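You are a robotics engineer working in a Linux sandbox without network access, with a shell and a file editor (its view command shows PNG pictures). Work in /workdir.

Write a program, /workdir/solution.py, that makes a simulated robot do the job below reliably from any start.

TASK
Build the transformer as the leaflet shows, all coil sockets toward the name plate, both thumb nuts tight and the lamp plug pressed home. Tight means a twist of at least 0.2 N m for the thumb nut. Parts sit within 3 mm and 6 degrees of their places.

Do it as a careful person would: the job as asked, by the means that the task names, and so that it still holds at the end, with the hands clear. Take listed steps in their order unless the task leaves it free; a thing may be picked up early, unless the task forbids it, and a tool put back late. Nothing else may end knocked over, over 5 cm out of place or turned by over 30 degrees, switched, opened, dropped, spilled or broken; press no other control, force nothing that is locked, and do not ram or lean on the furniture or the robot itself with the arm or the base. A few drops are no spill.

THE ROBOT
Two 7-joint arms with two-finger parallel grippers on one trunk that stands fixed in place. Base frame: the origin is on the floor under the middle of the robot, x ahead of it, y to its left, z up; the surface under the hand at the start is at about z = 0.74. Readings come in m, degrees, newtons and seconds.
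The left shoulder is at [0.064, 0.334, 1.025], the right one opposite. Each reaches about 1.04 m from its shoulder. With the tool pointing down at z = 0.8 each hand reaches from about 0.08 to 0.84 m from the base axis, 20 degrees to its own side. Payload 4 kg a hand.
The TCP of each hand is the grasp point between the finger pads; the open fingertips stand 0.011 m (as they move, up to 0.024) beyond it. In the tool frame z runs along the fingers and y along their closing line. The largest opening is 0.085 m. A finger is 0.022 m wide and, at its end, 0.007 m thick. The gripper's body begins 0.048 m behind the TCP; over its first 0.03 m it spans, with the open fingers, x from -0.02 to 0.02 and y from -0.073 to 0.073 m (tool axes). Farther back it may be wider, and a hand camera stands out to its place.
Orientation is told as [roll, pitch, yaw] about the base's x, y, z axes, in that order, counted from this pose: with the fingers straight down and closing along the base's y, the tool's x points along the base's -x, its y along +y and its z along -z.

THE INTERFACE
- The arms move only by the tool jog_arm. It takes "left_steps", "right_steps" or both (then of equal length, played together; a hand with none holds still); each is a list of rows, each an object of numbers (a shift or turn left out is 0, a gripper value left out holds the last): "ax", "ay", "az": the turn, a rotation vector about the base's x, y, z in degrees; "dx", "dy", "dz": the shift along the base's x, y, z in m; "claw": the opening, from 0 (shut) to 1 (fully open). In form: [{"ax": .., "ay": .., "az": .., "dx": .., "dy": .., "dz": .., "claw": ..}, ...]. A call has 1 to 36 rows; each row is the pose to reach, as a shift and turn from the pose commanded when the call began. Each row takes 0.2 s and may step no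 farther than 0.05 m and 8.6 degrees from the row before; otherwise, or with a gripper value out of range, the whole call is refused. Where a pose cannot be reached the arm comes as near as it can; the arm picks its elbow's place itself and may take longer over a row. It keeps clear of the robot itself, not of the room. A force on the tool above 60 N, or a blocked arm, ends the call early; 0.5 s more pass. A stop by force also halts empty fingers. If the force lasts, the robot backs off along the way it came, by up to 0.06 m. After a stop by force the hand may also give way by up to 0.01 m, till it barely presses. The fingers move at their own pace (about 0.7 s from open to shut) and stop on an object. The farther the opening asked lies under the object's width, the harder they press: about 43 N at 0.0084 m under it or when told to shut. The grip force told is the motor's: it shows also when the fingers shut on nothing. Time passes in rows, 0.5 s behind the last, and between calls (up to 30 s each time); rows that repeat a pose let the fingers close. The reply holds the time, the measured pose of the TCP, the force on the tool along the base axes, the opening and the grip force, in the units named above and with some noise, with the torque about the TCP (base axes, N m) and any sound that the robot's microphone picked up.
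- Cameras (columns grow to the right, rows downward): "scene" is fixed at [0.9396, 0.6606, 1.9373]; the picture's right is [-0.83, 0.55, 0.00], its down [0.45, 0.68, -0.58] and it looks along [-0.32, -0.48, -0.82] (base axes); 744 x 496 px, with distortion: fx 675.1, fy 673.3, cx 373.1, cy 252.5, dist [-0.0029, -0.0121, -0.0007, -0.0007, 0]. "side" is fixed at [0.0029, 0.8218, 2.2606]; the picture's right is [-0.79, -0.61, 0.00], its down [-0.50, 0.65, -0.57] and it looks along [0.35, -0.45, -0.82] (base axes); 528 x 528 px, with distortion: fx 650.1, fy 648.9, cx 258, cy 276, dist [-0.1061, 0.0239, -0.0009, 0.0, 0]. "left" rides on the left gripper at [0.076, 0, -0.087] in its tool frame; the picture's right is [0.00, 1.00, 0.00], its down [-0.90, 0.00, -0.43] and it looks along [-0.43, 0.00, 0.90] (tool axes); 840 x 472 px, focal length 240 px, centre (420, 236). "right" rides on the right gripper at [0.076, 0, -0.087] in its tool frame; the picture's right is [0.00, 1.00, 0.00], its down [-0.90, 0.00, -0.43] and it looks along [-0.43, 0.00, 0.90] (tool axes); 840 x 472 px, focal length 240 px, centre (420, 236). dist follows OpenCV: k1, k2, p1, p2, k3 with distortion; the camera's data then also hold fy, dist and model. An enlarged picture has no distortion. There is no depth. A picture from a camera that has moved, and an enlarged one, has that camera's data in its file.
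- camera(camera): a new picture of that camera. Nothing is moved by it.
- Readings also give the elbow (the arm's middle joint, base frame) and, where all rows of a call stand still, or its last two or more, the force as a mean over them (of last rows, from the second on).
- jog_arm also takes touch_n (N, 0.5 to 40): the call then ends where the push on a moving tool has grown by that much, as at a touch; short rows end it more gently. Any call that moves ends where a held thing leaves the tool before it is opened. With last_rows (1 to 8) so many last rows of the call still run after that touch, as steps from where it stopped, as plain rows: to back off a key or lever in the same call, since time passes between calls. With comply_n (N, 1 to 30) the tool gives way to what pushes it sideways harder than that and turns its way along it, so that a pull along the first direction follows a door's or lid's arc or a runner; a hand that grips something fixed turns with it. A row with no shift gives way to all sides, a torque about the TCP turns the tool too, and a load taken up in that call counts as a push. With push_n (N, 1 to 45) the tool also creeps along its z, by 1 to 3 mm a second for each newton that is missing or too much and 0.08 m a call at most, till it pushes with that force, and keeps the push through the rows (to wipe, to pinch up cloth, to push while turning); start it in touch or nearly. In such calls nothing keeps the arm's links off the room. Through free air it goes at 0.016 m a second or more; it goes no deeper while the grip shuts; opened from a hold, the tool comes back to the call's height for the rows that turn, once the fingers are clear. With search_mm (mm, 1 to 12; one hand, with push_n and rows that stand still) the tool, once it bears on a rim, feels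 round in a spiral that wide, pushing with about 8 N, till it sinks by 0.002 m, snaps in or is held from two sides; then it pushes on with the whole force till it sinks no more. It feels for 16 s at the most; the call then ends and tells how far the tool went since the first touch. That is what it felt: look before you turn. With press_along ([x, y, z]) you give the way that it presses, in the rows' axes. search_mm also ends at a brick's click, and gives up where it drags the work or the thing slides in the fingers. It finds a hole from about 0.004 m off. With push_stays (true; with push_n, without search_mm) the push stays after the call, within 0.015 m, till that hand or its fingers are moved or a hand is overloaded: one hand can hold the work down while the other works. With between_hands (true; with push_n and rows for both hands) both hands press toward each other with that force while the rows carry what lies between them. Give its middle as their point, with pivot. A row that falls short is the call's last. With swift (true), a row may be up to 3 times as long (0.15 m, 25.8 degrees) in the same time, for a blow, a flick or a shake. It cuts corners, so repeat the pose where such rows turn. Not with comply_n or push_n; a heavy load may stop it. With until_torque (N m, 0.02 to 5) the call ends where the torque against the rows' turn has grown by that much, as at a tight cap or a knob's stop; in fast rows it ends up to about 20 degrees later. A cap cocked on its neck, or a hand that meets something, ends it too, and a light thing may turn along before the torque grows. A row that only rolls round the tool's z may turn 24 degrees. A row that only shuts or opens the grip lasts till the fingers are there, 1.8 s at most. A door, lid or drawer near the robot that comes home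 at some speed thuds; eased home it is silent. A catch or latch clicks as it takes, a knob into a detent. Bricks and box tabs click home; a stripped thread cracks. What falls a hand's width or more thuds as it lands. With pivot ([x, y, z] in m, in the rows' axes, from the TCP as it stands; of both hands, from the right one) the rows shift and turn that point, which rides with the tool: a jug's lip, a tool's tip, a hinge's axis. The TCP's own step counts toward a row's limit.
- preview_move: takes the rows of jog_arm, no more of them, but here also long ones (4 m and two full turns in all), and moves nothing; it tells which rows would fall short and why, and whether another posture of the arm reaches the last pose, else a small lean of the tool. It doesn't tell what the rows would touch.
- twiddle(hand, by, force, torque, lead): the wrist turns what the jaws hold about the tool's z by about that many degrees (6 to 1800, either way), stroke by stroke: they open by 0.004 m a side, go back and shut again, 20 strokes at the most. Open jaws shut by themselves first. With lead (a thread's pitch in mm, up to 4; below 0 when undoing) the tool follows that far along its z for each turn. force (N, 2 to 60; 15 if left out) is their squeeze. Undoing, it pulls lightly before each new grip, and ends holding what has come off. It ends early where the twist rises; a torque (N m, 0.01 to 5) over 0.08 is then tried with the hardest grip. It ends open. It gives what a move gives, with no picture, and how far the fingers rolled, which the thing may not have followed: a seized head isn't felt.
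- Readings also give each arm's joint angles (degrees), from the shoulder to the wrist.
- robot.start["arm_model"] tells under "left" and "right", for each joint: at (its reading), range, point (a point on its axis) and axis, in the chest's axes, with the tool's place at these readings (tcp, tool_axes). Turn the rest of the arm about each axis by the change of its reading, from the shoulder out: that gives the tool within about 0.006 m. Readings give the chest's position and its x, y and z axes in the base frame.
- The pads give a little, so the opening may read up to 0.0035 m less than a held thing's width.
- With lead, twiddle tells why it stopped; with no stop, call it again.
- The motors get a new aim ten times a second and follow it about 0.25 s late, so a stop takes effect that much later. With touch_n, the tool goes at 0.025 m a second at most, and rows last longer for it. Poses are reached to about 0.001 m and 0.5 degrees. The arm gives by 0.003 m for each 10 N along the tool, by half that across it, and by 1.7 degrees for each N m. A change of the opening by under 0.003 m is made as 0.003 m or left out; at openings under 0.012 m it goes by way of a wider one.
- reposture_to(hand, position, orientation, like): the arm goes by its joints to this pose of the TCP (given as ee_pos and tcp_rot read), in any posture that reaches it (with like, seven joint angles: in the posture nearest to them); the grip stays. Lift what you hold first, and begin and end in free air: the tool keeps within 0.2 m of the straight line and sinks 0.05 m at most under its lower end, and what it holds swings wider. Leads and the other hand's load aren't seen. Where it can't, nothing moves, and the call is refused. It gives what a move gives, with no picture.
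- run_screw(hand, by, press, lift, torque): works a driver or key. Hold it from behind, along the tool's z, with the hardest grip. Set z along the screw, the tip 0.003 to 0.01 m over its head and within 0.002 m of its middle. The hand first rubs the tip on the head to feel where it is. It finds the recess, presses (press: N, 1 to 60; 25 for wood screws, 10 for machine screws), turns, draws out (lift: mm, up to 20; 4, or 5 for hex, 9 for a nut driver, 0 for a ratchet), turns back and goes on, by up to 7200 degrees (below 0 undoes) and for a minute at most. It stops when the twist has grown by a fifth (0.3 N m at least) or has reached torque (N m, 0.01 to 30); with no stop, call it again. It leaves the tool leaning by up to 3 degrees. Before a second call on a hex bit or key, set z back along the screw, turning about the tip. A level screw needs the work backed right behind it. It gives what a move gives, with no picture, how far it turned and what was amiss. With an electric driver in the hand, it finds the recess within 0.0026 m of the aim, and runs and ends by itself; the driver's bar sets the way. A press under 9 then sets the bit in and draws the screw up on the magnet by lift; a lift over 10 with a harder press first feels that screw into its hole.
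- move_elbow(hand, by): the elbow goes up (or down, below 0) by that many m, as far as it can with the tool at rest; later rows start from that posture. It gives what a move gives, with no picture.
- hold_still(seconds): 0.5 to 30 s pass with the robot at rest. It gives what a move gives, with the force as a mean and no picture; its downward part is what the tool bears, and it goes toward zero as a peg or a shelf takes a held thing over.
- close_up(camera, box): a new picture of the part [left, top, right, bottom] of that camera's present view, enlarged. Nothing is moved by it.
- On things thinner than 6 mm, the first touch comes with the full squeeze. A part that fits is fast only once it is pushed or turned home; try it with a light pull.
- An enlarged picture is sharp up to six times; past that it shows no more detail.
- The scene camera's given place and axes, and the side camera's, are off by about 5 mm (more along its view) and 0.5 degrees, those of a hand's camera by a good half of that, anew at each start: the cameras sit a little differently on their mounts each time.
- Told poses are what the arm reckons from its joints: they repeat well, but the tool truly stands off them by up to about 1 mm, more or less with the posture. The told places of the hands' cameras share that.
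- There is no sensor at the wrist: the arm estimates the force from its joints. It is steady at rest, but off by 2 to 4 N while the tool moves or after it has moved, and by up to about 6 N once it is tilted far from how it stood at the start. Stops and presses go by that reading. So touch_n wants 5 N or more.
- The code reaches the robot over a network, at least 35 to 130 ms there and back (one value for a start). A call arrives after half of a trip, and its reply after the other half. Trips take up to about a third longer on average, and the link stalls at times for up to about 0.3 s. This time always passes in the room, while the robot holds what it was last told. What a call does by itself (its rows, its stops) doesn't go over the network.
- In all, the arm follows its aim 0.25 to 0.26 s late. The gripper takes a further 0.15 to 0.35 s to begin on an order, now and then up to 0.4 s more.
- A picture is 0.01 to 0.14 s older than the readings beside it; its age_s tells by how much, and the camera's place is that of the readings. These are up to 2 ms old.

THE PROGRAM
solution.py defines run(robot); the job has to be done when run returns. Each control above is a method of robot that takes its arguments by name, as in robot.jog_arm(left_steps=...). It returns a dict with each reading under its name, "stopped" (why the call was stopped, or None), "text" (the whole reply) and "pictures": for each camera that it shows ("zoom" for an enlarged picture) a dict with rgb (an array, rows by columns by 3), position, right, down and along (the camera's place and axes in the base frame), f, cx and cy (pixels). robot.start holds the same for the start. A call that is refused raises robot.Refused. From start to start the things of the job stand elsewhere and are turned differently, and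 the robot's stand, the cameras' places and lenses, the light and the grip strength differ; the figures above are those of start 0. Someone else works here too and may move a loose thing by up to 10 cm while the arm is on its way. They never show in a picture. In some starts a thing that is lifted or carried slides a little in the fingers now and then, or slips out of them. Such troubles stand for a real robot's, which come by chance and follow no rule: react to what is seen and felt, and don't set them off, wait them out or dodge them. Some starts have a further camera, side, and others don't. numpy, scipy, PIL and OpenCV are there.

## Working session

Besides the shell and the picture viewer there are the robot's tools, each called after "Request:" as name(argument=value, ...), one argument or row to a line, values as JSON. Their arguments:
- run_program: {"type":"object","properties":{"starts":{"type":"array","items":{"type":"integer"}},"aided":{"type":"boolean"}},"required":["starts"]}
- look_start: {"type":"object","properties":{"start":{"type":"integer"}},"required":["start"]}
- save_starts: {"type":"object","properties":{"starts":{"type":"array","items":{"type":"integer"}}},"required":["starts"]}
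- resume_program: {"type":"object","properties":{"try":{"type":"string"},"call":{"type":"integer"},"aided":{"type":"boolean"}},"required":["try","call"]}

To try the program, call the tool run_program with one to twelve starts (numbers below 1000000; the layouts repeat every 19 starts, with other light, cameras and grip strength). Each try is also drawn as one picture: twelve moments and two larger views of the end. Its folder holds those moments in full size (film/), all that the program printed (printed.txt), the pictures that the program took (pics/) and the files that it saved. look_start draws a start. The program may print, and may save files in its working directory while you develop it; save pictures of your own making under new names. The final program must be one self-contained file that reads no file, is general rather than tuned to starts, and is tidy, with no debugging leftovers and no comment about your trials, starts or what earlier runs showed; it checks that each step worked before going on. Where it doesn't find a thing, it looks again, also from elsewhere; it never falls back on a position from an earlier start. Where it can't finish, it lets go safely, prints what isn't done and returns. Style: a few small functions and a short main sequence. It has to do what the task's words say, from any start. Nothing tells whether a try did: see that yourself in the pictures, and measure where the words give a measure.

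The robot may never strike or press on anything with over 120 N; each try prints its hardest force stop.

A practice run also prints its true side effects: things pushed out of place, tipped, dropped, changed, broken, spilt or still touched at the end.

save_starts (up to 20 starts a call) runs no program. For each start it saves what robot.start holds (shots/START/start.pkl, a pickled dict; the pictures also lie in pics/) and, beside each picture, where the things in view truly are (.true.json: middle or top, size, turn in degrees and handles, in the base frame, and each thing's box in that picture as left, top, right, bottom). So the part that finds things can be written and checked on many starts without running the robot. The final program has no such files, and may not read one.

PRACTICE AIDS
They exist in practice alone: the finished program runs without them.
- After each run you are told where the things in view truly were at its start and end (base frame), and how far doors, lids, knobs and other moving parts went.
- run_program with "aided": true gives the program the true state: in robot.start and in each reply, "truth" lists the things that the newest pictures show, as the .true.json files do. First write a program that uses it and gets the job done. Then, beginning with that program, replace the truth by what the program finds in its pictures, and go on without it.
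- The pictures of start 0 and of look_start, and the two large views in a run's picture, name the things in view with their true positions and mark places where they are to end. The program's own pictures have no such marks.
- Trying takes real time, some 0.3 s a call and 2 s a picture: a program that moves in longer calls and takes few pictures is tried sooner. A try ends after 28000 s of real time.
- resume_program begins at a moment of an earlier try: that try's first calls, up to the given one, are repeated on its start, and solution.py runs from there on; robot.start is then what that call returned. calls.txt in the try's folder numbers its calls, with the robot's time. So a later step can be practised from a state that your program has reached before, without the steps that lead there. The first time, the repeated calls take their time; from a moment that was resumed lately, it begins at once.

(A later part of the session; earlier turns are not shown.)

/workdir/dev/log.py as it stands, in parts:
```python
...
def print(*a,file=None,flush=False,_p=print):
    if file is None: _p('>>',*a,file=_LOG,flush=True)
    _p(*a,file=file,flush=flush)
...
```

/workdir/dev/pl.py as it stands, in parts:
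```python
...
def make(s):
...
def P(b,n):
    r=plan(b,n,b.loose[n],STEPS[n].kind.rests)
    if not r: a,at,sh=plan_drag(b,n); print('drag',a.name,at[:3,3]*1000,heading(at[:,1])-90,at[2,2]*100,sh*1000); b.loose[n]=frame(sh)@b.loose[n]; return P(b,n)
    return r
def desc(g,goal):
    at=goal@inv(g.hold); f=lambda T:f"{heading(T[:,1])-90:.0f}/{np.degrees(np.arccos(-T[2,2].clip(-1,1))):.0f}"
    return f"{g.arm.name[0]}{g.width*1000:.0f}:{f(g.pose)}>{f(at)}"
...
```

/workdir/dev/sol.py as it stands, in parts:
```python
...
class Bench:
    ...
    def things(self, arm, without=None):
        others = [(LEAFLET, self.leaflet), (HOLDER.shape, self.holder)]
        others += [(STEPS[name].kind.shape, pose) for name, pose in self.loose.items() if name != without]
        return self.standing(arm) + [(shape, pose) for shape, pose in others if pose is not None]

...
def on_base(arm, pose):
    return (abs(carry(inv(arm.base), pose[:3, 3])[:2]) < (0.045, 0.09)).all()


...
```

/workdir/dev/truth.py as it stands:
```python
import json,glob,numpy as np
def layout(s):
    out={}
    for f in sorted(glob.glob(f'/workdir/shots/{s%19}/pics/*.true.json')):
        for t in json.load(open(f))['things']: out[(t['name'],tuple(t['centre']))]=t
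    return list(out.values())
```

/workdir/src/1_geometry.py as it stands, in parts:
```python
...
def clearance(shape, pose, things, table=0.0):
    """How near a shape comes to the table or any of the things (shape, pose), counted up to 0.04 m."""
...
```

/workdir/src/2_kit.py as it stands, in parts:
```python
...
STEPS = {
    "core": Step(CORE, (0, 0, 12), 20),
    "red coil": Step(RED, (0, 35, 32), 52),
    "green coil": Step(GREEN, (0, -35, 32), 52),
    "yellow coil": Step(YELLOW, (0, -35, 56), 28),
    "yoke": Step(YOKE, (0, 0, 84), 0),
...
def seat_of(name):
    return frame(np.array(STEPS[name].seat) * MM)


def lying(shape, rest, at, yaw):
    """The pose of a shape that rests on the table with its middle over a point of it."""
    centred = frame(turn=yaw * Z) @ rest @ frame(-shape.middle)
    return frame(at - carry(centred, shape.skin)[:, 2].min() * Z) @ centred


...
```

```bash
cd /workdir/dev && cat > pl2.py <<'E'
from pl import *
rng=np.random.default_rng(int(sys.argv[1]))
for n in sys.argv[2:] or ['core','red coil','green coil','yellow coil','left nut','lamp plug']:
  k=STEPS[n].kind
  for ri,rest in enumerate(k.rests):
    if not ri: continue
    s=int(rng.integers(19)); b=make(s); t=time.time()
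    for m in STEPS:
        if m==n: break
        b.loose.pop(m,None); b.built[m]=seat_of(m)
    while True:
        p=lying(k.shape,rest,b.arms[0].base[:3,3]+(rng.uniform(-.2,.15),rng.uniform(-.3,.3),0),rng.uniform(0,360))
        if clearance(k.shape,p,b.things(b.arms[0],n))>0.01: break
    b.loose[n]=p; out=[]
    try:
        for _ in range(5):
            g,goal=P(b,n); out.append(desc(g,goal))
            if on_base(g.arm,goal): break
            b.loose[n]=goal
    except Setback as e: out.append('FAIL')
    print(n,ri,'layout',s,(p[:2,3]-b.arms[0].base[:2,3])*1000,' + '.join(out),f'{time.time()-t:.0f}s',flush=True)
E
export OMP_NUM_THREADS=1; (python3 pl2.py 1 > /tmp/a.txt &  python3 pl2.py 2 'left nut' 'right nut' 'left nut' 'right nut' 'lamp plug' 'lamp plug' core > /tmp/b.txt; wait); cat /tmp/a.txt /tmp/b.txt
```

```text
core 1 layout 8 [-163.  -92.] r20:-107/30>-180/60 0s
red coil 1 layout 9 [-132.  149.] l55:-169/30>-270/60 + r55:90/0>90/0 0s
red coil 2 layout 9 [119. 277.] l55:-189/10>-90/10 + r55:-90/30>-90/60 + r55:90/0>90/0 1s
red coil 3 layout 9 [122.  -6.] r48:-138/20>-180/20 + r48:-180/30>-90/60 + r55:-180/0>90/0 1s
red coil 4 layout 8 [  83. -208.] l48:-75/31>90/60 + r55:-180/0>90/0 0s
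red coil 5 layout 11 [ 98. 227.] l55:-100/30>-135/60 + l55:-131/31>-135/60 + l55:-135/0>90/0 1s
green coil 1 layout 11 [-186.   82.] r55:-11/30>-225/60 + l55:-225/0>-270/0 0s
green coil 2 layout 5 [ 105. -130.] r55:-193/0>90/0 + r55:-90/30>-225/60 + r55:-225/0>-90/0 1s
green coil 3 layout 13 [ 75. 268.] l48:-126/30>-135/60 + l55:-225/0>-270/0 0s
green coil 4 layout 12 [-42. 242.] l48:-208/30>90/60 + r55:-180/0>90/0 0s
green coil 5 layout 10 [-188.  102.] l55:61/30>-135/60 + l55:-135/30>-135/60 + r55:-135/0>90/0 2s
yellow coil 1 layout 11 [ 92. 213.] l76:-32/30>-180/60 + r76:-180/0>90/0 0s
yellow coil 2 layout 5 [  65. -191.] r76:-151/0>-90/0 + r76:-90/30>-45/60 + r76:-225/0>-270/0 1s
yellow coil 3 layout 4 [-184.  185.] l48:-121/45>-180/45 0s
yellow coil 4 layout 2 [ -62. -285.] r48:-266/45>0/45 + r76:90/0>90/0 0s
yellow coil 5 layout 7 [-131.  312.] l76:-182/30>-90/60 + l76:-90/30>45/60 + l76:-135/0>-90/0 1s
left nut 1 layout 2 [  49. -228.] r26:-225/45>90/45 + r26:-180/0>-150/0 1s
left nut 2 layout 4 [  5. 204.] l26:-98/30>90/60 + l26:90/45>-135/45 + l26:-195/0>-210/0 2s
drag left [ 456. -140.  802.] 0.0 -100.0 [-22.  39.   0.]
drag left [ 434. -101.  802.] 0.0 -100.0 [ 0. 45.  0.]
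drag left [434. -56. 802.] 0.0 -100.0 [ 0. 45.  0.]
drag left [434. -11. 802.] 0.0 -100.0 [ 0. 45.  0.]
drag left [434.  34. 802.] 0.0 -100.0 [ 0. 45.  0.]
drag left [434.  79. 802.] 0.0 -100.0 [23. 39.  0.]
drag left [456. 118. 802.] 0.0 -100.0 [23. 39.  0.]
drag left [479. 157. 802.] 0.0 -100.0 [39. 22.  0.]
drag left [518. 180. 802.] 0.0 -100.0 [45.  0.  0.]
drag left [563. 180. 802.] 0.0 -100.0 [45.  0.  0.]
drag left [608. 180. 802.] 0.0 -100.0 [45.  0.  0.]
drag left [653. 180. 802.] 0.0 -100.0 [45.  0.  0.]
drag left [698. 180. 802.] 0.0 -100.0 [45.  0.  0.]
drag left [739. 185. 801.] -240.00000000000003 -96.59258262890683 [45.  0.  0.]
drag left [782. 183. 801.] -210.0 -96.59258262890683 [45.  0.  0.]
drag left [822. 186. 799.] -210.0 -86.60254037844388 [45.  0.  0.]
drag left [867. 186. 799.] -210.0 -86.60254037844388 [45.  0.  0.]
lamp plug 1 layout 10 [-138. -134.] FAIL 2s
left nut 1 layout 15 [-101.  185.] l26:-147/45>-180/45 + r26:-180/0>-150/0 0s
left nut 2 layout 4 [-181. -135.] r26:-123/30>-90/60 + l26:-90/45>-135/45 + l26:-195/0>-210/0 2s
right nut 1 layout 5 [-144.  -34.] l26:-119/45>0/45 + r26:-180/0>-150/0 0s
right nut 2 layout 10 [  71. -109.] r26:-237/0>-210/0 + r26:0/30>90/60 + r26:90/45>-90/45 + r26:-180/0>-150/0 5s
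left nut 1 layout 4 [-126.  237.] l26:-115/45>45/45 + l26:-195/0>-210/0 1s
left nut 2 layout 8 [97. 87.] l26:-184/0>30/0 + l26:0/30>90/60 + l26:90/45>-135/45 + l26:-195/0>-210/0 4s
right nut 1 layout 11 [ 14. 215.] l26:-202/0>-270/0 + l26:-90/45>-135/45 + l26:-195/0>-210/0 2s
right nut 2 layout 9 [112.  68.] l26:-61/30>90/60 + r26:90/45>-90/45 + r26:-180/0>-150/0 2s
drag right [ 511. -200.  802.] 0.0 -100.0 [45.  0.  0.]
drag right [ 556. -200.  802.] 0.0 -100.0 [45.  0.  0.]
drag right [ 601. -200.  802.] 0.0 -100.0 [-22.  39.   0.]
drag left [ 578. -161.  802.] 0.0 -100.0 [-39.  22.   0.]
drag left [ 539. -138.  802.] 0.0 -100.0 [45.  0.  0.]
drag left [ 584. -138.  802.] 0.0 -100.0 [-45.   0.   0.]
drag left [ 539. -138.  802.] 0.0 -100.0 [45.  0.  0.]
drag left [ 584. -138.  802.] 0.0 -100.0 [-45.   0.   0.]
drag left [ 539. -138.  802.] 0.0 -100.0 [45.  0.  0.]
drag left [ 584. -138.  802.] 0.0 -100.0 [-45.   0.   0.]
drag left [ 539. -138.  802.] 0.0 -100.0 [45.  0.  0.]
drag left [ 584. -138.  802.] 0.0 -100.0 [-45.   0.   0.]
drag left [ 539. -138.  802.] 0.0 -100.0 [45.  0.  0.]
drag left [ 584. -138.  802.] 0.0 -100.0 [-45.   0.   0.]
drag left [ 539. -138.  802.] 0.0 -100.0 [45.  0.  0.]
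drag left [ 584. -138.  802.] 0.0 -100.0 [-45.   0.   0.]
drag left [ 539. -138.  802.] 0.0 -100.0 [45.  0.  0.]
drag left [ 584. -138.  802.] 0.0 -100.0 [-45.   0.   0.]
drag left [ 539. -138.  802.] 0.0 -100.0 [45.  0.  0.]
drag left [ 584. -138.  802.] 0.0 -100.0 [-45.   0.   0.]
drag left [ 539. -138.  802.] 0.0 -100.0 [45.  0.  0.]
drag left [ 584. -138.  802.] 0.0 -100.0 [-45.   0.   0.]
drag left [ 539. -138.  802.] 0.0 -100.0 [45.  0.  0.]
drag left [ 584. -138.  802.] 0.0 -100.0 [-45.   0.   0.]
drag left [ 539. -138.  802.] 0.0 -100.0 [45.  0.  0.]
drag left [ 584. -138.  802.] 0.0 -100.0 [-45.   0.   0.]
drag left [ 539. -138.  802.] 0.0 -100.0 [45.  0.  0.]
drag left [ 584. -138.  802.] 0.0 -100.0 [-45.   0.   0.]
drag left [ 539. -138.  802.] 0.0 -100.0 [45.  0.  0.]
drag left [ 584. -138.  802.] 0.0 -100.0 [-45.   0.   0.]
drag left [ 539. -138.  802.] 0.0 -100.0 [45.  0.  0.]
drag left [ 584. -138.  802.] 0.0 -100.0 [-45.   0.   0.]
drag left [ 539. -138.  802.] 0.0 -100.0 [45.  0.  0.]
drag left [ 584. -138.  802.] 0.0 -100.0 [-45.   0.   0.]
drag left [ 539. -138.  802.] 0.0 -100.0 [45.  0.  0.]
drag left [ 584. -138.  802.] 0.0 -100.0 [-45.   0.   0.]
drag left [ 539. -138.  802.] 0.0 -100.0 [45.  0.  0.]
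drag left [ 584. -138.  802.] 0.0 -100.0 [-45.   0.   0.]
drag left [ 539. -138.  802.] 0.0 -100.0 [45.  0.  0.]
drag left [ 584. -138.  802.] 0.0 -100.0 [-45.   0.   0.]
drag left [ 539. -138.  802.] 0.0 -100.0 [45.  0.  0.]
drag left [ 584. -138.  802.] 0.0 -100.0 [-45.   0.   0.]
drag left [ 539. -138.  802.] 0.0 -100.0 [45.  0.  0.]
drag left [ 584. -138.  802.] 0.0 -100.0 [-45.   0.   0.]
drag left [ 539. -138.  802.] 0.0 -100.0 [45.  0.  0.]
drag left [ 584. -138.  802.] 0.0 -100.0 [-45.   0.   0.]
drag left [ 539. -138.  802.] 0.0 -100.0 [45.  0.  0.]
drag left [ 584. -138.  802.] 0.0 -100.0 [-45.   0.   0.]
drag left [ 539. -138.  802.] 0.0 -100.0 [45.  0.  0.]
drag left [ 584. -138.  802.] 0.0 -100.0 [-45.   0.   0.]
drag left [ 539. -138.  802.] 0.0 -100.0 [45.  0.  0.]
drag left [ 584. -138.  802.] 0.0 -100.0 [-45.   0.   0.]
drag left [ 539. -138.  802.] 0.0 -100.0 [45.  0.  0.]
drag left [ 584. -138.  802.] 0.0 -100.0 [-45.   0.   0.]
drag left [ 539. -138.  802.] 0.0 -100.0 [45.  0.  0.]
drag left [ 584. -138.  802.] 0.0 -100.0 [-45.   0.   0.]
drag left [ 539. -138.  802.] 0.0 -100.0 [45.  0.  0.]
drag left [ 584. -138.  802.] 0.0 -100.0 [-45.   0.   0.]
drag left [ 539. -138.  802.] 0.0 -100.0 [45.  0.  0.]
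drag left [ 584. -138.  802.] 0.0 -100.0 [-45.   0.   0.]
drag left [ 539. -138.  802.] 0.0 -100.0 [45.  0.  0.]
drag left [ 584. -138.  802.] 0.0 -100.0 [-45.   0.   0.]
drag left [ 539. -138.  802.] 0.0 -100.0 [45.  0.  0.]
drag left [ 584. -138.  802.] 0.0 -100.0 [-45.   0.   0.]
drag left [ 539. -138.  802.] 0.0 -100.0 [45.  0.  0.]
drag left [ 584. -138.  802.] 0.0 -100.0 [-45.   0.   0.]
drag left [ 539. -138.  802.] 0.0 -100.0 [45.  0.  0.]
drag left [ 584. -138.  802.] 0.0 -100.0 [-45.   0.   0.]
drag left [ 539. -138.  802.] 0.0 -100.0 [45.  0.  0.]
drag left [ 584. -138.  802.] 0.0 -100.0 [-45.   0.   0.]
drag left [ 539. -138.  802.] 0.0 -100.0 [45.  0.  0.]
drag left [ 584. -138.  802.] 0.0 -100.0 [-45.   0.   0.]
drag left [ 539. -138.  802.] 0.0 -100.0 [45.  0.  0.]
drag left [ 584. -138.  802.] 0.0 -100.0 [-45.   0.   0.]
drag left [ 539. -138.  802.] 0.0 -100.0 [45.  0.  0.]
drag left [ 584. -138.  802.] 0.0 -100.0 [-45.   0.   0.]
drag left [ 539. -138.  802.] 0.0 -100.0 [45.  0.  0.]
drag left [ 584. -138.  802.] 0.0 -100.0 [-45.   0.   0.]
drag left [ 539. -138.  802.] 0.0 -100.0 [45.  0.  0.]
drag left [ 584. -138.  802.] 0.0 -100.0 [-45.   0.   0.]
drag left [ 539. -138.  802.] 0.0 -100.0 [45.  0.  0.]
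drag left [ 584. -138.  802.] 0.0 -100.0 [-45.   0.   0.]
drag left [ 539. -138.  802.] 0.0 -100.0 [45.  0.  0.]
drag left [ 584. -138.  802.] 0.0 -100.0 [-45.   0.   0.]
drag left [ 539. -138.  802.] 0.0 -100.0 [45.  0.  0.]
drag left [ 584. -138.  802.] 0.0 -100.0 [-45.   0.   0.]
drag left [ 539. -138.  802.] 0.0 -100.0 [45.  0.  0.]
drag left [ 584. -138.  802.] 0.0 -100.0 [-45.   0.   0.]
drag left [ 539. -138.  802.] 0.0 -100.0 [45.  0.  0.]
drag left [ 584. -138.  802.] 0.0 -100.0 [-45.   0.   0.]
drag left [ 539. -138.  802.] 0.0 -100.0 [45.  0.  0.]
drag left [ 584. -138.  802.] 0.0 -100.0 [-45.   0.   0.]
drag left [ 539. -138.  802.] 0.0 -100.0 [45.  0.  0.]
drag left [ 584. -138.  802.] 0.0 -100.0 [-45.   0.   0.]
drag left [ 539. -138.  802.] 0.0 -100.0 [45.  0.  0.]
drag left [ 584. -138.  802.] 0.0 -100.0 [-45.   0.   0.]
drag left [ 539. -138.  802.] 0.0 -100.0 [45.  0.  0.]
drag left [ 584. -138.  802.] 0.0 -100.0 [-45.   0.   0.]
drag left [ 539. -138.  802.] 0.0 -100.0 [45.  0.  0.]
drag left [ 584. -138.  802.] 0.0 -100.0 [-45.   0.   0.]
drag left [ 539. -138.  802.] 0.0 -100.0 [45.  0.  0.]
drag left [ 584. -138.  802.] 0.0 -100.0 [-45.   0.   0.]
drag left [ 539. -138.  802.] 0.0 -100.0 [45.  0.  0.]
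drag left [ 584. -138.  802.] 0.0 -100.0 [-45.   0.   0.]
drag left [ 539. -138.  802.] 0.0 -100.0 [45.  0.  0.]
drag left [ 584. -138.  802.] 0.0 -100.0 [-45.   0.   0.]
drag left [ 539. -138.  802.] 0.0 -100.0 [45.  0.  0.]
drag left [ 584. -138.  802.] 0.0 -100.0 [-45.   0.   0.]
drag left [ 539. -138.  802.] 0.0 -100.0 [45.  0.  0.]
drag left [ 584. -138.  802.] 0.0 -100.0 [-45.   0.   0.]
drag left [ 539. -138.  802.] 0.0 -100.0 [45.  0.  0.]
drag left [ 584. -138.  802.] 0.0 -100.0 [-45.   0.   0.]
drag left [ 539. -138.  802.] 0.0 -100.0 [45.  0.  0.]
drag left [ 584. -138.  802.] 0.0 -100.0 [-45.   0.   0.]
drag left [ 539. -138.  802.] 0.0 -100.0 [45.  0.  0.]
drag left [ 584. -138.  802.] 0.0 -100.0 [-45.   0.   0.]
drag left [ 539. -138.  802.] 0.0 -100.0 [45.  0.  0.]
drag left [ 584. -138.  802.] 0.0 -100.0 [-45.   0.   0.]
drag left [ 539. -138.  802.] 0.0 -100.0 [45.  0.  0.]
drag left [ 584. -138.  802.] 0.0 -100.0 [-45.   0.   0.]
drag left [ 539. -138.  802.] 0.0 -100.0 [45.  0.  0.]
drag left [ 584. -138.  802.] 0.0 -100.0 [-45.   0.   0.]
drag left [ 539. -138.  802.] 0.0 -100.0 [45.  0.  0.]
drag left [ 584. -138.  802.] 0.0 -100.0 [-45.   0.   0.]
drag left [ 539. -138.  802.] 0.0 -100.0 [45.  0.  0.]
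drag left [ 584. -138.  802.] 0.0 -100.0 [-45.   0.   0.]
drag left [ 539. -138.  802.] 0.0 -100.0 [45.  0.  0.]
drag left [ 584. -138.  802.] 0.0 -100.0 [-45.   0.   0.]
drag left [ 539. -138.  802.] 0.0 -100.0 [45.  0.  0.]
drag left [ 584. -138.  802.] 0.0 -100.0 [-45.   0.   0.]
drag left [ 539. -138.  802.] 0.0 -100.0 [45.  0.  0.]
drag left [ 584. -138.  802.] 0.0 -100.0 [-45.   0.   0.]
drag left [ 539. -138.  802.] 0.0 -100.0 [45.  0.  0.]
drag left [ 584. -138.  802.] 0.0 -100.0 [-45.   0.   0.]
drag left [ 539. -138.  802.] 0.0 -100.0 [45.  0.  0.]
drag left [ 584. -138.  802.] 0.0 -100.0 [-45.   0.   0.]
drag left [ 539. -138.  802.] 0.0 -100.0 [45.  0.  0.]
drag left [ 584. -138.  802.] 0.0 -100.0 [-45.   0.   0.]
drag left [ 539. -138.  802.] 0.0 -100.0 [45.  0.  0.]
drag left [ 584. -138.  802.] 0.0 -100.0 [-45.   0.   0.]
drag left [ 539. -138.  802.] 0.0 -100.0 [45.  0.  0.]
drag left [ 584. -138.  802.] 0.0 -100.0 [-45.   0.   0.]
drag left [ 539. -138.  802.] 0.0 -100.0 [45.  0.  0.]
drag left [ 584. -138.  802.] 0.0 -100.0 [-45.   0.   0.]
drag left [ 539. -138.  802.] 0.0 -100.0 [45.  0.  0.]
drag left [ 584. -138.  802.] 0.0 -100.0 [-45.   0.   0.]
drag left [ 539. -138.  802.] 0.0 -100.0 [45.  0.  0.]
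drag left [ 584. -138.  802.] 0.0 -100.0 [-45.   0.   0.]
drag left [ 539. -138.  802.] 0.0 -100.0 [45.  0.  0.]
drag left [ 584. -138.  802.] 0.0 -100.0 [-45.   0.   0.]
drag left [ 539. -138.  802.] 0.0 -100.0 [45.  0.  0.]
drag left [ 584. -138.  802.] 0.0 -100.0 [-45.   0.   0.]
drag left [ 539. -138.  802.] 0.0 -100.0 [45.  0.  0.]
drag left [ 584. -138.  802.] 0.0 -100.0 [-45.   0.   0.]
drag left [ 539. -138.  802.] 0.0 -100.0 [45.  0.  0.]
drag left [ 584. -138.  802.] 0.0 -100.0 [-45.   0.   0.]
drag left [ 539. -138.  802.] 0.0 -100.0 [45.  0.  0.]
drag left [ 584. -138.  802.] 0.0 -100.0 [-45.   0.   0.]
drag left [ 539. -138.  802.] 0.0 -100.0 [45.  0.  0.]
drag left [ 584. -138.  802.] 0.0 -100.0 [-45.   0.   0.]
drag left [ 539. -138.  802.] 0.0 -100.0 [45.  0.  0.]
drag left [ 584. -138.  802.] 0.0 -100.0 [-45.   0.   0.]
drag left [ 539. -138.  802.] 0.0 -100.0 [45.  0.  0.]
drag left [ 584. -138.  802.] 0.0 -100.0 [-45.   0.   0.]
drag left [ 539. -138.  802.] 0.0 -100.0 [45.  0.  0.]
drag left [ 584. -138.  802.] 0.0 -100.0 [-45.   0.   0.]
drag left [ 539. -138.  802.] 0.0 -100.0 [45.  0.  0.]
drag left [ 584. -138.  802.] 0.0 -100.0 [-45.   0.   0.]
drag left [ 539. -138.  802.] 0.0 -100.0 [45.  0.  0.]
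drag left [ 584. -138.  802.] 0.0 -100.0 [-45.   0.   0.]
drag left [ 539. -138.  802.] 0.0 -100.0 [45.  0.  0.]
drag left [ 584. -138.  802.] 0.0 -100.0 [-45.   0.   0.]
drag left [ 539. -138.  802.] 0.0 -100.0 [45.  0.  0.]
drag left [ 584. -138.  802.] 0.0 -100.0 [-45.   0.   0.]
drag left [ 539. -138.  802.] 0.0 -100.0 [45.  0.  0.]
drag left [ 584. -138.  802.] 0.0 -100.0 [-45.   0.   0.]
drag left [ 539. -138.  802.] 0.0 -100.0 [45.  0.  0.]
drag left [ 584. -138.  802.] 0.0 -100.0 [-45.   0.   0.]
< truncated lines 223-799 >
...45.  0.  0.]
drag left [ 584. -138.  802.] 0.0 -100.0 [-45.   0.   0.]
drag left [ 539. -138.  802.] 0.0 -100.0 [45.  0.  0.]
drag left [ 584. -138.  802.] 0.0 -100.0 [-45.   0.   0.]
drag left [ 539. -138.  802.] 0.0 -100.0 [45.  0.  0.]
drag left [ 584. -138.  802.] 0.0 -100.0 [-45.   0.   0.]
drag left [ 539. -138.  802.] 0.0 -100.0 [45.  0.  0.]
drag left [ 584. -138.  802.] 0.0 -100.0 [-45.   0.   0.]
drag left [ 539. -138.  802.] 0.0 -100.0 [45.  0.  0.]
drag left [ 584. -138.  802.] 0.0 -100.0 [-45.   0.   0.]
drag left [ 539. -138.  802.] 0.0 -100.0 [45.  0.  0.]
drag left [ 584. -138.  802.] 0.0 -100.0 [-45.   0.   0.]
drag left [ 539. -138.  802.] 0.0 -100.0 [45.  0.  0.]
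drag left [ 584. -138.  802.] 0.0 -100.0 [-45.   0.   0.]
drag left [ 539. -138.  802.] 0.0 -100.0 [45.  0.  0.]
drag left [ 584. -138.  802.] 0.0 -100.0 [-45.   0.   0.]
drag left [ 539. -138.  802.] 0.0 -100.0 [45.  0.  0.]
drag left [ 584. -138.  802.] 0.0 -100.0 [-45.   0.   0.]
drag left [ 539. -138.  802.] 0.0 -100.0 [45.  0.  0.]
drag left [ 584. -138.  802.] 0.0 -100.0 [-45.   0.   0.]
drag left [ 539. -138.  802.] 0.0 -100.0 [45.  0.  0.]
drag left [ 584. -138.  802.] 0.0 -100.0 [-45.   0.   0.]
drag left [ 539. -138.  802.] 0.0 -100.0 [45.  0.  0.]
drag left [ 584. -138.  802.] 0.0 -100.0 [-45.   0.   0.]
drag left [ 539. -138.  802.] 0.0 -100.0 [45.  0.  0.]
drag left [ 584. -138.  802.] 0.0 -100.0 [-45.   0.   0.]
drag left [ 539. -138.  802.] 0.0 -100.0 [45.  0.  0.]
drag left [ 584. -138.  802.] 0.0 -100.0 [-45.   0.   0.]
drag left [ 539. -138.  802.] 0.0 -100.0 [45.  0.  0.]
drag left [ 584. -138.  802.] 0.0 -100.0 [-45.   0.   0.]
drag left [ 539. -138.  802.] 0.0 -100.0 [45.  0.  0.]
drag left [ 584. -138.  802.] 0.0 -100.0 [-45.   0.   0.]
drag left [ 539. -138.  802.] 0.0 -100.0 [45.  0.  0.]
drag left [ 584. -138.  802.] 0.0 -100.0 [-45.   0.   0.]
drag left [ 539. -138.  802.] 0.0 -100.0 [45.  0.  0.]
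drag left [ 584. -138.  802.] 0.0 -100.0 [-45.   0.   0.]
drag left [ 539. -138.  802.] 0.0 -100.0 [45.  0.  0.]
drag left [ 584. -138.  802.] 0.0 -100.0 [-45.   0.   0.]
drag left [ 539. -138.  802.] 0.0 -100.0 [45.  0.  0.]
drag left [ 584. -138.  802.] 0.0 -100.0 [-45.   0.   0.]
drag left [ 539. -138.  802.] 0.0 -100.0 [45.  0.  0.]
drag left [ 584. -138.  802.] 0.0 -100.0 [-45.   0.   0.]
drag left [ 539. -138.  802.] 0.0 -100.0 [45.  0.  0.]
drag left [ 584. -138.  802.] 0.0 -100.0 [-45.   0.   0.]
drag left [ 539. -138.  802.] 0.0 -100.0 [45.  0.  0.]
drag left [ 584. -138.  802.] 0.0 -100.0 [-45.   0.   0.]
drag left [ 539. -138.  802.] 0.0 -100.0 [45.  0.  0.]
drag left [ 584. -138.  802.] 0.0 -100.0 [-45.   0.   0.]
drag left [ 539. -138.  802.] 0.0 -100.0 [45.  0.  0.]
drag left [ 584. -138.  802.] 0.0 -100.0 [-45.   0.   0.]
drag left [ 539. -138.  802.] 0.0 -100.0 [45.  0.  0.]
drag left [ 584. -138.  802.] 0.0 -100.0 [-45.   0.   0.]
drag left [ 539. -138.  802.] 0.0 -100.0 [45.  0.  0.]
drag left [ 584. -138.  802.] 0.0 -100.0 [-45.   0.   0.]
drag left [ 539. -138.  802.] 0.0 -100.0 [45.  0.  0.]
drag left [ 584. -138.  802.] 0.0 -100.0 [-45.   0.   0.]
drag left [ 539. -138.  802.] 0.0 -100.0 [45.  0.  0.]
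drag left [ 584. -138.  802.] 0.0 -100.0 [-45.   0.   0.]
drag left [ 539. -138.  802.] 0.0 -100.0 [45.  0.  0.]
drag left [ 584. -138.  802.] 0.0 -100.0 [-45.   0.   0.]
drag left [ 539. -138.  802.] 0.0 -100.0 [45.  0.  0.]
drag left [ 584. -138.  802.] 0.0 -100.0 [-45.   0.   0.]
drag left [ 539. -138.  802.] 0.0 -100.0 [45.  0.  0.]
drag left [ 584. -138.  802.] 0.0 -100.0 [-45.   0.   0.]
drag left [ 539. -138.  802.] 0.0 -100.0 [45.  0.  0.]
drag left [ 584. -138.  802.] 0.0 -100.0 [-45.   0.   0.]
drag left [ 539. -138.  802.] 0.0 -100.0 [45.  0.  0.]
drag left [ 584. -138.  802.] 0.0 -100.0 [-45.   0.   0.]
drag left [ 539. -138.  802.] 0.0 -100.0 [45.  0.  0.]
drag left [ 584. -138.  802.] 0.0 -100.0 [-45.   0.   0.]
drag left [ 539. -138.  802.] 0.0 -100.0 [45.  0.  0.]
drag left [ 584. -138.  802.] 0.0 -100.0 [-45.   0.   0.]
drag left [ 539. -138.  802.] 0.0 -100.0 [45.  0.  0.]
drag left [ 584. -138.  802.] 0.0 -100.0 [-45.   0.   0.]
drag left [ 539. -138.  802.] 0.0 -100.0 [45.  0.  0.]
drag left [ 584. -138.  802.] 0.0 -100.0 [-45.   0.   0.]
drag left [ 539. -138.  802.] 0.0 -100.0 [45.  0.  0.]
drag left [ 584. -138.  802.] 0.0 -100.0 [-45.   0.   0.]
drag left [ 539. -138.  802.] 0.0 -100.0 [45.  0.  0.]
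drag left [ 584. -138.  802.] 0.0 -100.0 [-45.   0.   0.]
drag left [ 539. -138.  802.] 0.0 -100.0 [45.  0.  0.]
drag left [ 584. -138.  802.] 0.0 -100.0 [-45.   0.   0.]
drag left [ 539. -138.  802.] 0.0 -100.0 [45.  0.  0.]
drag left [ 584. -138.  802.] 0.0 -100.0 [-45.   0.   0.]
drag left [ 539. -138.  802.] 0.0 -100.0 [45.  0.  0.]
drag left [ 584. -138.  802.] 0.0 -100.0 [-45.   0.   0.]
drag left [ 539. -138.  802.] 0.0 -100.0 [45.  0.  0.]
drag left [ 584. -138.  802.] 0.0 -100.0 [-45.   0.   0.]
drag left [ 539. -138.  802.] 0.0 -100.0 [45.  0.  0.]
drag left [ 584. -138.  802.] 0.0 -100.0 [-45.   0.   0.]
drag left [ 539. -138.  802.] 0.0 -100.0 [45.  0.  0.]
drag left [ 584. -138.  802.] 0.0 -100.0 [-45.   0.   0.]
drag left [ 539. -138.  802.] 0.0 -100.0 [45.  0.  0.]
drag left [ 584. -138.  802.] 0.0 -100.0 [-45.   0.   0.]
drag left [ 539. -138.  802.] 0.0 -100.0 [45.  0.  0.]
drag left [ 584. -138.  802.] 0.0 -100.0 [-45.   0.   0.]
drag left [ 539. -138.  802.] 0.0 -100.0 [45.  0.  0.]
drag left [ 584. -138.  802.] 0.0 -100.0 [-45.   0.   0.]
drag left [ 539. -138.  802.] 0.0 -100.0 [45.  0.  0.]
drag left [ 584. -138.  802.] 0.0 -100.0 [-45.   0.   0.]
drag left [ 539. -138.  802.] 0.0 -100.0 [45.  0.  0.]
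drag left [ 584. -138.  802.] 0.0 -100.0 [-45.   0.   0.]
drag left [ 539. -138.  802.] 0.0 -100.0 [45.  0.  0.]
drag left [ 584. -138.  802.] 0.0 -100.0 [-45.   0.   0.]
drag left [ 539. -138.  802.] 0.0 -100.0 [45.  0.  0.]
drag left [ 584. -138.  802.] 0.0 -100.0 [-45.   0.   0.]
drag left [ 539. -138.  802.] 0.0 -100.0 [45.  0.  0.]
drag left [ 584. -138.  802.] 0.0 -100.0 [-45.   0.   0.]
drag left [ 539. -138.  802.] 0.0 -100.0 [45.  0.  0.]
drag left [ 584. -138.  802.] 0.0 -100.0 [-45.   0.   0.]
drag left [ 539. -138.  802.] 0.0 -100.0 [45.  0.  0.]
drag left [ 584. -138.  802.] 0.0 -100.0 [-45.   0.   0.]
drag left [ 539. -138.  802.] 0.0 -100.0 [45.  0.  0.]
drag left [ 584. -138.  802.] 0.0 -100.0 [-45.   0.   0.]
drag left [ 539. -138.  802.] 0.0 -100.0 [45.  0.  0.]
drag left [ 584. -138.  802.] 0.0 -100.0 [-45.   0.   0.]
drag left [ 539. -138.  802.] 0.0 -100.0 [45.  0.  0.]
drag left [ 584. -138.  802.] 0.0 -100.0 [-45.   0.   0.]
drag left [ 539. -138.  802.] 0.0 -100.0 [45.  0.  0.]
drag left [ 584. -138.  802.] 0.0 -100.0 [-45.   0.   0.]
drag left [ 539. -138.  802.] 0.0 -100.0 [45.  0.  0.]
drag left [ 584. -138.  802.] 0.0 -100.0 [-45.   0.   0.]
drag left [ 539. -138.  802.] 0.0 -100.0 [45.  0.  0.]
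drag left [ 584. -138.  802.] 0.0 -100.0 [-45.   0.   0.]
drag left [ 539. -138.  802.] 0.0 -100.0 [45.  0.  0.]
drag left [ 584. -138.  802.] 0.0 -100.0 [-45.   0.   0.]
drag left [ 539. -138.  802.] 0.0 -100.0 [45.  0.  0.]
drag left [ 584. -138.  802.] 0.0 -100.0 [-45.   0.   0.]
drag left [ 539. -138.  802.] 0.0 -100.0 [45.  0.  0.]
drag left [ 584. -138.  802.] 0.0 -100.0 [-45.   0.   0.]
drag left [ 539. -138.  802.] 0.0 -100.0 [45.  0.  0.]
drag left [ 584. -138.  802.] 0.0 -100.0 [-45.   0.   0.]
drag left [ 539. -138.  802.] 0.0 -100.0 [45.  0.  0.]
drag left [ 584. -138.  802.] 0.0 -100.0 [-45.   0.   0.]
drag left [ 539. -138.  802.] 0.0 -100.0 [45.  0.  0.]
drag left [ 584. -138.  802.] 0.0 -100.0 [-45.   0.   0.]
drag left [ 539. -138.  802.] 0.0 -100.0 [45.  0.  0.]
drag left [ 584. -138.  802.] 0.0 -100.0 [-45.   0.   0.]
drag left [ 539. -138.  802.] 0.0 -100.0 [45.  0.  0.]
drag left [ 584. -138.  802.] 0.0 -100.0 [-45.   0.   0.]
drag left [ 539. -138.  802.] 0.0 -100.0 [45.  0.  0.]
drag left [ 584. -138.  802.] 0.0 -100.0 [-45.   0.   0.]
drag left [ 539. -138.  802.] 0.0 -100.0 [45.  0.  0.]
drag left [ 584. -138.  802.] 0.0 -100.0 [-45.   0.   0.]
drag left [ 539. -138.  802.] 0.0 -100.0 [45.  0.  0.]
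drag left [ 584. -138.  802.] 0.0 -100.0 [-45.   0.   0.]
drag left [ 539. -138.  802.] 0.0 -100.0 [45.  0.  0.]
drag left [ 584. -138.  802.] 0.0 -100.0 [-45.   0.   0.]
drag left [ 539. -138.  802.] 0.0 -100.0 [45.  0.  0.]
drag left [ 584. -138.  802.] 0.0 -100.0 [-45.   0.   0.]
drag left [ 539. -138.  802.] 0.0 -100.0 [45.  0.  0.]
drag left [ 584. -138.  802.] 0.0 -100.0 [-45.   0.   0.]
drag left [ 539. -138.  802.] 0.0 -100.0 [45.  0.  0.]
drag left [ 584. -138.  802.] 0.0 -100.0 [-45.   0.   0.]
drag left [ 539. -138.  802.] 0.0 -100.0 [45.  0.  0.]
drag left [ 584. -138.  802.] 0.0 -100.0 [-45.   0.   0.]
drag left [ 539. -138.  802.] 0.0 -100.0 [45.  0.  0.]
drag left [ 584. -138.  802.] 0.0 -100.0 [-45.   0.   0.]
drag left [ 539. -138.  802.] 0.0 -100.0 [45.  0.  0.]
drag left [ 584. -138.  802.] 0.0 -100.0 [-45.   0.   0.]
drag left [ 539. -138.  802.] 0.0 -100.0 [45.  0.  0.]
drag left [ 584. -138.  802.] 0.0 -100.0 [-45.   0.   0.]
drag left [ 539. -138.  802.] 0.0 -100.0 [45.  0.  0.]
drag left [ 584. -138.  802.] 0.0 -100.0 [-45.   0.   0.]
drag left [ 539. -138.  802.] 0.0 -100.0 [45.  0.  0.]
drag left [ 584. -138.  802.] 0.0 -100.0 [-45.   0.   0.]
drag left [ 539. -138.  802.] 0.0 -100.0 [45.  0.  0.]
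drag left [ 584. -138.  802.] 0.0 -100.0 [-45.   0.   0.]
drag left [ 539. -138.  802.] 0.0 -100.0 [45.  0.  0.]
drag left [ 584. -138.  802.] 0.0 -100.0 [-45.   0.   0.]
drag left [ 539. -138.  802.] 0.0 -100.0 [45.  0.  0.]
drag left [ 584. -138.  802.] 0.0 -100.0 [-45.   0.   0.]
drag left [ 539. -138.  802.] 0.0 -100.0 [45.  0.  0.]
drag left [ 584. -138.  802.] 0.0 -100.0 [-45.   0.   0.]
drag left [ 539. -138.  802.] 0.0 -100.0 [45.  0.  0.]
drag left [ 584. -138.  802.] 0.0 -100.0 [-45.   0.   0.]
drag left [ 539. -138.  802.] 0.0 -100.0 [45.  0.  0.]
drag left [ 584. -138.  802.] 0.0 -100.0 [-45.   0.   0.]
drag left [ 539. -138.  802.] 0.0 -100.0 [45.  0.  0.]
drag left [ 584. -138.  802.] 0.0 -100.0 [-45.   0.   0.]
drag left [ 539. -138.  802.] 0.0 -100.0 [45.  0.  0.]
drag left [ 584. -138.  802.] 0.0 -100.0 [-45.   0.   0.]
drag left [ 539. -138.  802.] 0.0 -100.0 [45.  0.  0.]
drag left [ 584. -138.  802.] 0.0 -100.0 [-45.   0.   0.]
drag left [ 539. -138.  802.] 0.0 -100.0 [45.  0.  0.]
drag left [ 584. -138.  802.] 0.0 -100.0 [-45.   0.   0.]
drag left [ 539. -138.  802.] 0.0 -100.0 [45.  0.  0.]
drag left [ 584. -138.  802.] 0.0 -100.0 [-45.   0.   0.]
drag left [ 539. -138.  802.] 0.0 -100.0 [45.  0.  0.]
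drag left [ 584. -138.  802.] 0.0 -100.0 [-45.   0.   0.]
drag left [ 539. -138.  802.] 0.0 -100.0 [45.  0.  0.]
drag left [ 584. -138.  802.] 0.0 -100.0 [-45.   0.   0.]
drag left [ 539. -138.  802.] 0.0 -100.0 [45.  0.  0.]
drag left [ 584. -138.  802.] 0.0 -100.0 [-45.   0.   0.]
drag left [ 539. -138.  802.] 0.0 -100.0 [45.  0.  0.]
drag left [ 584. -138.  802.] 0.0 -100.0 [-45.   0.   0.]
drag left [ 539. -138.  802.] 0.0 -100.0 [45.  0.  0.]
drag left [ 584. -138.  802.] 0.0 -100.0 [-45.   0.   0.]
drag left [ 539. -138.  802.] 0.0 -100.0 [45.  0.  0.]
drag left [ 584. -138.  802.] 0.0 -100.0 [-45.   0.   0.]
drag left [ 539. -138.  802.] 0.0 -100.0 [45.  0.  0.]
drag left [ 584. -138.  802.] 0.0 -100.0 [-45.   0.   0.]
drag left [ 539. -138.  802.] 0.0 -100.0 [45.  0.  0.]
drag left [ 584. -138.  802.] 0.0 -100.0 [-45.   0.   0.]
drag left [ 539. -138.  802.] 0.0 -100.0 [45.  0.  0.]
drag left [ 584. -138.  802.] 0.0 -100.0 [-45.   0.   0.]
drag left [ 539. -138.  802.] 0.0 -100.0 [45.  0.  0.]
drag left [ 584. -138.  802.] 0.0 -100.0 [-45.   0.   0.]
drag left [ 539. -138.  802.] 0.0 -100.0 [45.  0.  0.]
drag left [ 584. -138.  802.] 0.0 -100.0 [-45.   0.   0.]
drag left [ 539. -138.  802.] 0.0 -100.0 [45.  0.  0.]
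drag left [ 584. -138.  802.] 0.0 -100.0 [-45.   0.   0.]
drag left [ 539. -138.  802.] 0.0 -100.0 [45.  0.  0.]
drag left [ 584. -138.  802.] 0.0 -100.0 [-45.   0.   0.]
drag left [ 539. -138.  802.] 0.0 -100.0 [45.  0.  0.]
drag left [ 584. -138.  802.] 0.0 -100.0 [-45.   0.   0.]
drag left [ 539. -138.  802.] 0.0 -100.0 [45.  0.  0.]
drag left [ 584. -138.  802.] 0.0 -100.0 [-45.   0.   0.]
drag left [ 539. -138.  802.] 0.0 -100.0 [45.  0.  0.]
drag left [ 584. -138.  802.] 0.0 -100.0 [-45.   0.   0.]
drag left [ 539. -138.  802.] 0.0 -100.0 [45.  0.  0.]
drag left [ 584. -138.  802.] 0.0 -100.0 [-45.   0.   0.]
drag left [ 539. -138.  802.] 0.0 -100.0 [45.  0.  0.]
drag left [ 584. -138.  802.] 0.0 -100.0 [-45.   0.   0.]
drag left [ 539. -138.  802.] 0.0 -100.0 [45.  0.  0.]
drag left [ 584. -138.  802.] 0.0 -100.0 [-45.   0.   0.]
drag left [ 539. -138.  802.] 0.0 -100.0 [45.  0.  0.]
drag left [ 584. -138.  802.] 0.0 -100.0 [-45.   0.   0.]
drag left [ 539. -138.  802.] 0.0 -100.0 [45.  0.  0.]
drag left [ 584. -138.  802.] 0.0 -100.0 [-45.   0.   0.]
drag left [ 539. -138.  802.] 0.0 -100.0 [45.  0.  0.]
drag left [ 584. -138.  802.] 0.0 -100.0 [-45.   0.   0.]
drag left [ 539. -138.  802.] 0.0 -100.0 [45.  0.  0.]
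drag left [ 584. -138.  802.] 0.0 -100.0 [-45.   0.   0.]
drag left [ 539. -138.  802.] 0.0 -100.0 [45.  0.  0.]
drag left Traceback (most recent call last):
  File "/workdir/dev/pl2.py", line 17, in <module>
    g,goal=P(b,n); out.append(desc(g,goal))
           ~^^^^^
  File "/workdir/dev/pl.py", line 27, in P
    if not r: a,at,sh=plan_drag(b,n); print('drag',a.name,at[:3,3]*1000,heading(at[:,1])-90,at[2,2]*100,sh*1000); b.loose[n]=frame(sh)@b.loose[n]; return P(b,n)
                                                                                                                                                          ~^^^^^
  File "/workdir/dev/pl.py", line 27, in P
    if not r: a,at,sh=plan_drag(b,n); print('drag',a.name,at[:3,3]*1000,heading(at[:,1])-90,at[2,2]*100,sh*1000); b.loose[n]=frame(sh)@b.loose[n]; return P(b,n)
                                                                                                                                                          ~^^^^^
  File "/workdir/dev/pl.py", line 27, in P
    if not r: a,at,sh=plan_drag(b,n); print('drag',a.name,at[:3,3]*1000,heading(at[:,1])-90,at[2,2]*100,sh*1000); b.loose[n]=frame(sh)@b.loose[n]; return P(b,n)
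                                                                                                                                                          ~^^^^^
  [Previous line repeated 987 more times]
    return array2string(a, max_line_width, precision, suppress_small, ' ', "")
    return _array2string(a, options, separator, prefix)
    return f(self, *args, **kwargs)
    format_function = _get_format_function(data, **options)
    return formatdict['float']()
           ~~~~~~~~~~~~~~~~~~~^^
    'float': lambda: FloatingFormat(
                     ~~~~~~~~~~~~~~^
        data, precision, floatmode, suppress, sign, legacy=legacy),
        ^^^^^^^^^^^^^^^^^^^^^^^^^^^^^^^^^^^^^^^^^^^^^^^^^^^^^^^^^^
    self.fillFormat(data)
    ~~~~~~~~~~~~~~~^^^^^^
    max_val = np.max(abs_non_zero)
    return _wrapreduction(a, np.maximum, 'max', axis, None, out,
                          keepdims=keepdims, initial=initial, where=where)
RecursionError: maximum recursion depth exceeded
```

```bash
cd /workdir && wc -l src/* && cat dev/build.sh
```

```text
  160 src/1_geometry.py
  116 src/2_kit.py
  235 src/3_vision.py
  151 src/4_arm.py
  190 src/5_bench.py
   99 src/6_plan.py
  314 src/7_work.py
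 1265 total
#!/bin/bash
cd /workdir; cat src/*.py > solution.py; cp solution.py dev/sol.py
for f in "$@"; do cat dev/$f.py >> solution.py; done
python3 -c "import ast;ast.parse(open('solution.py').read())"
```

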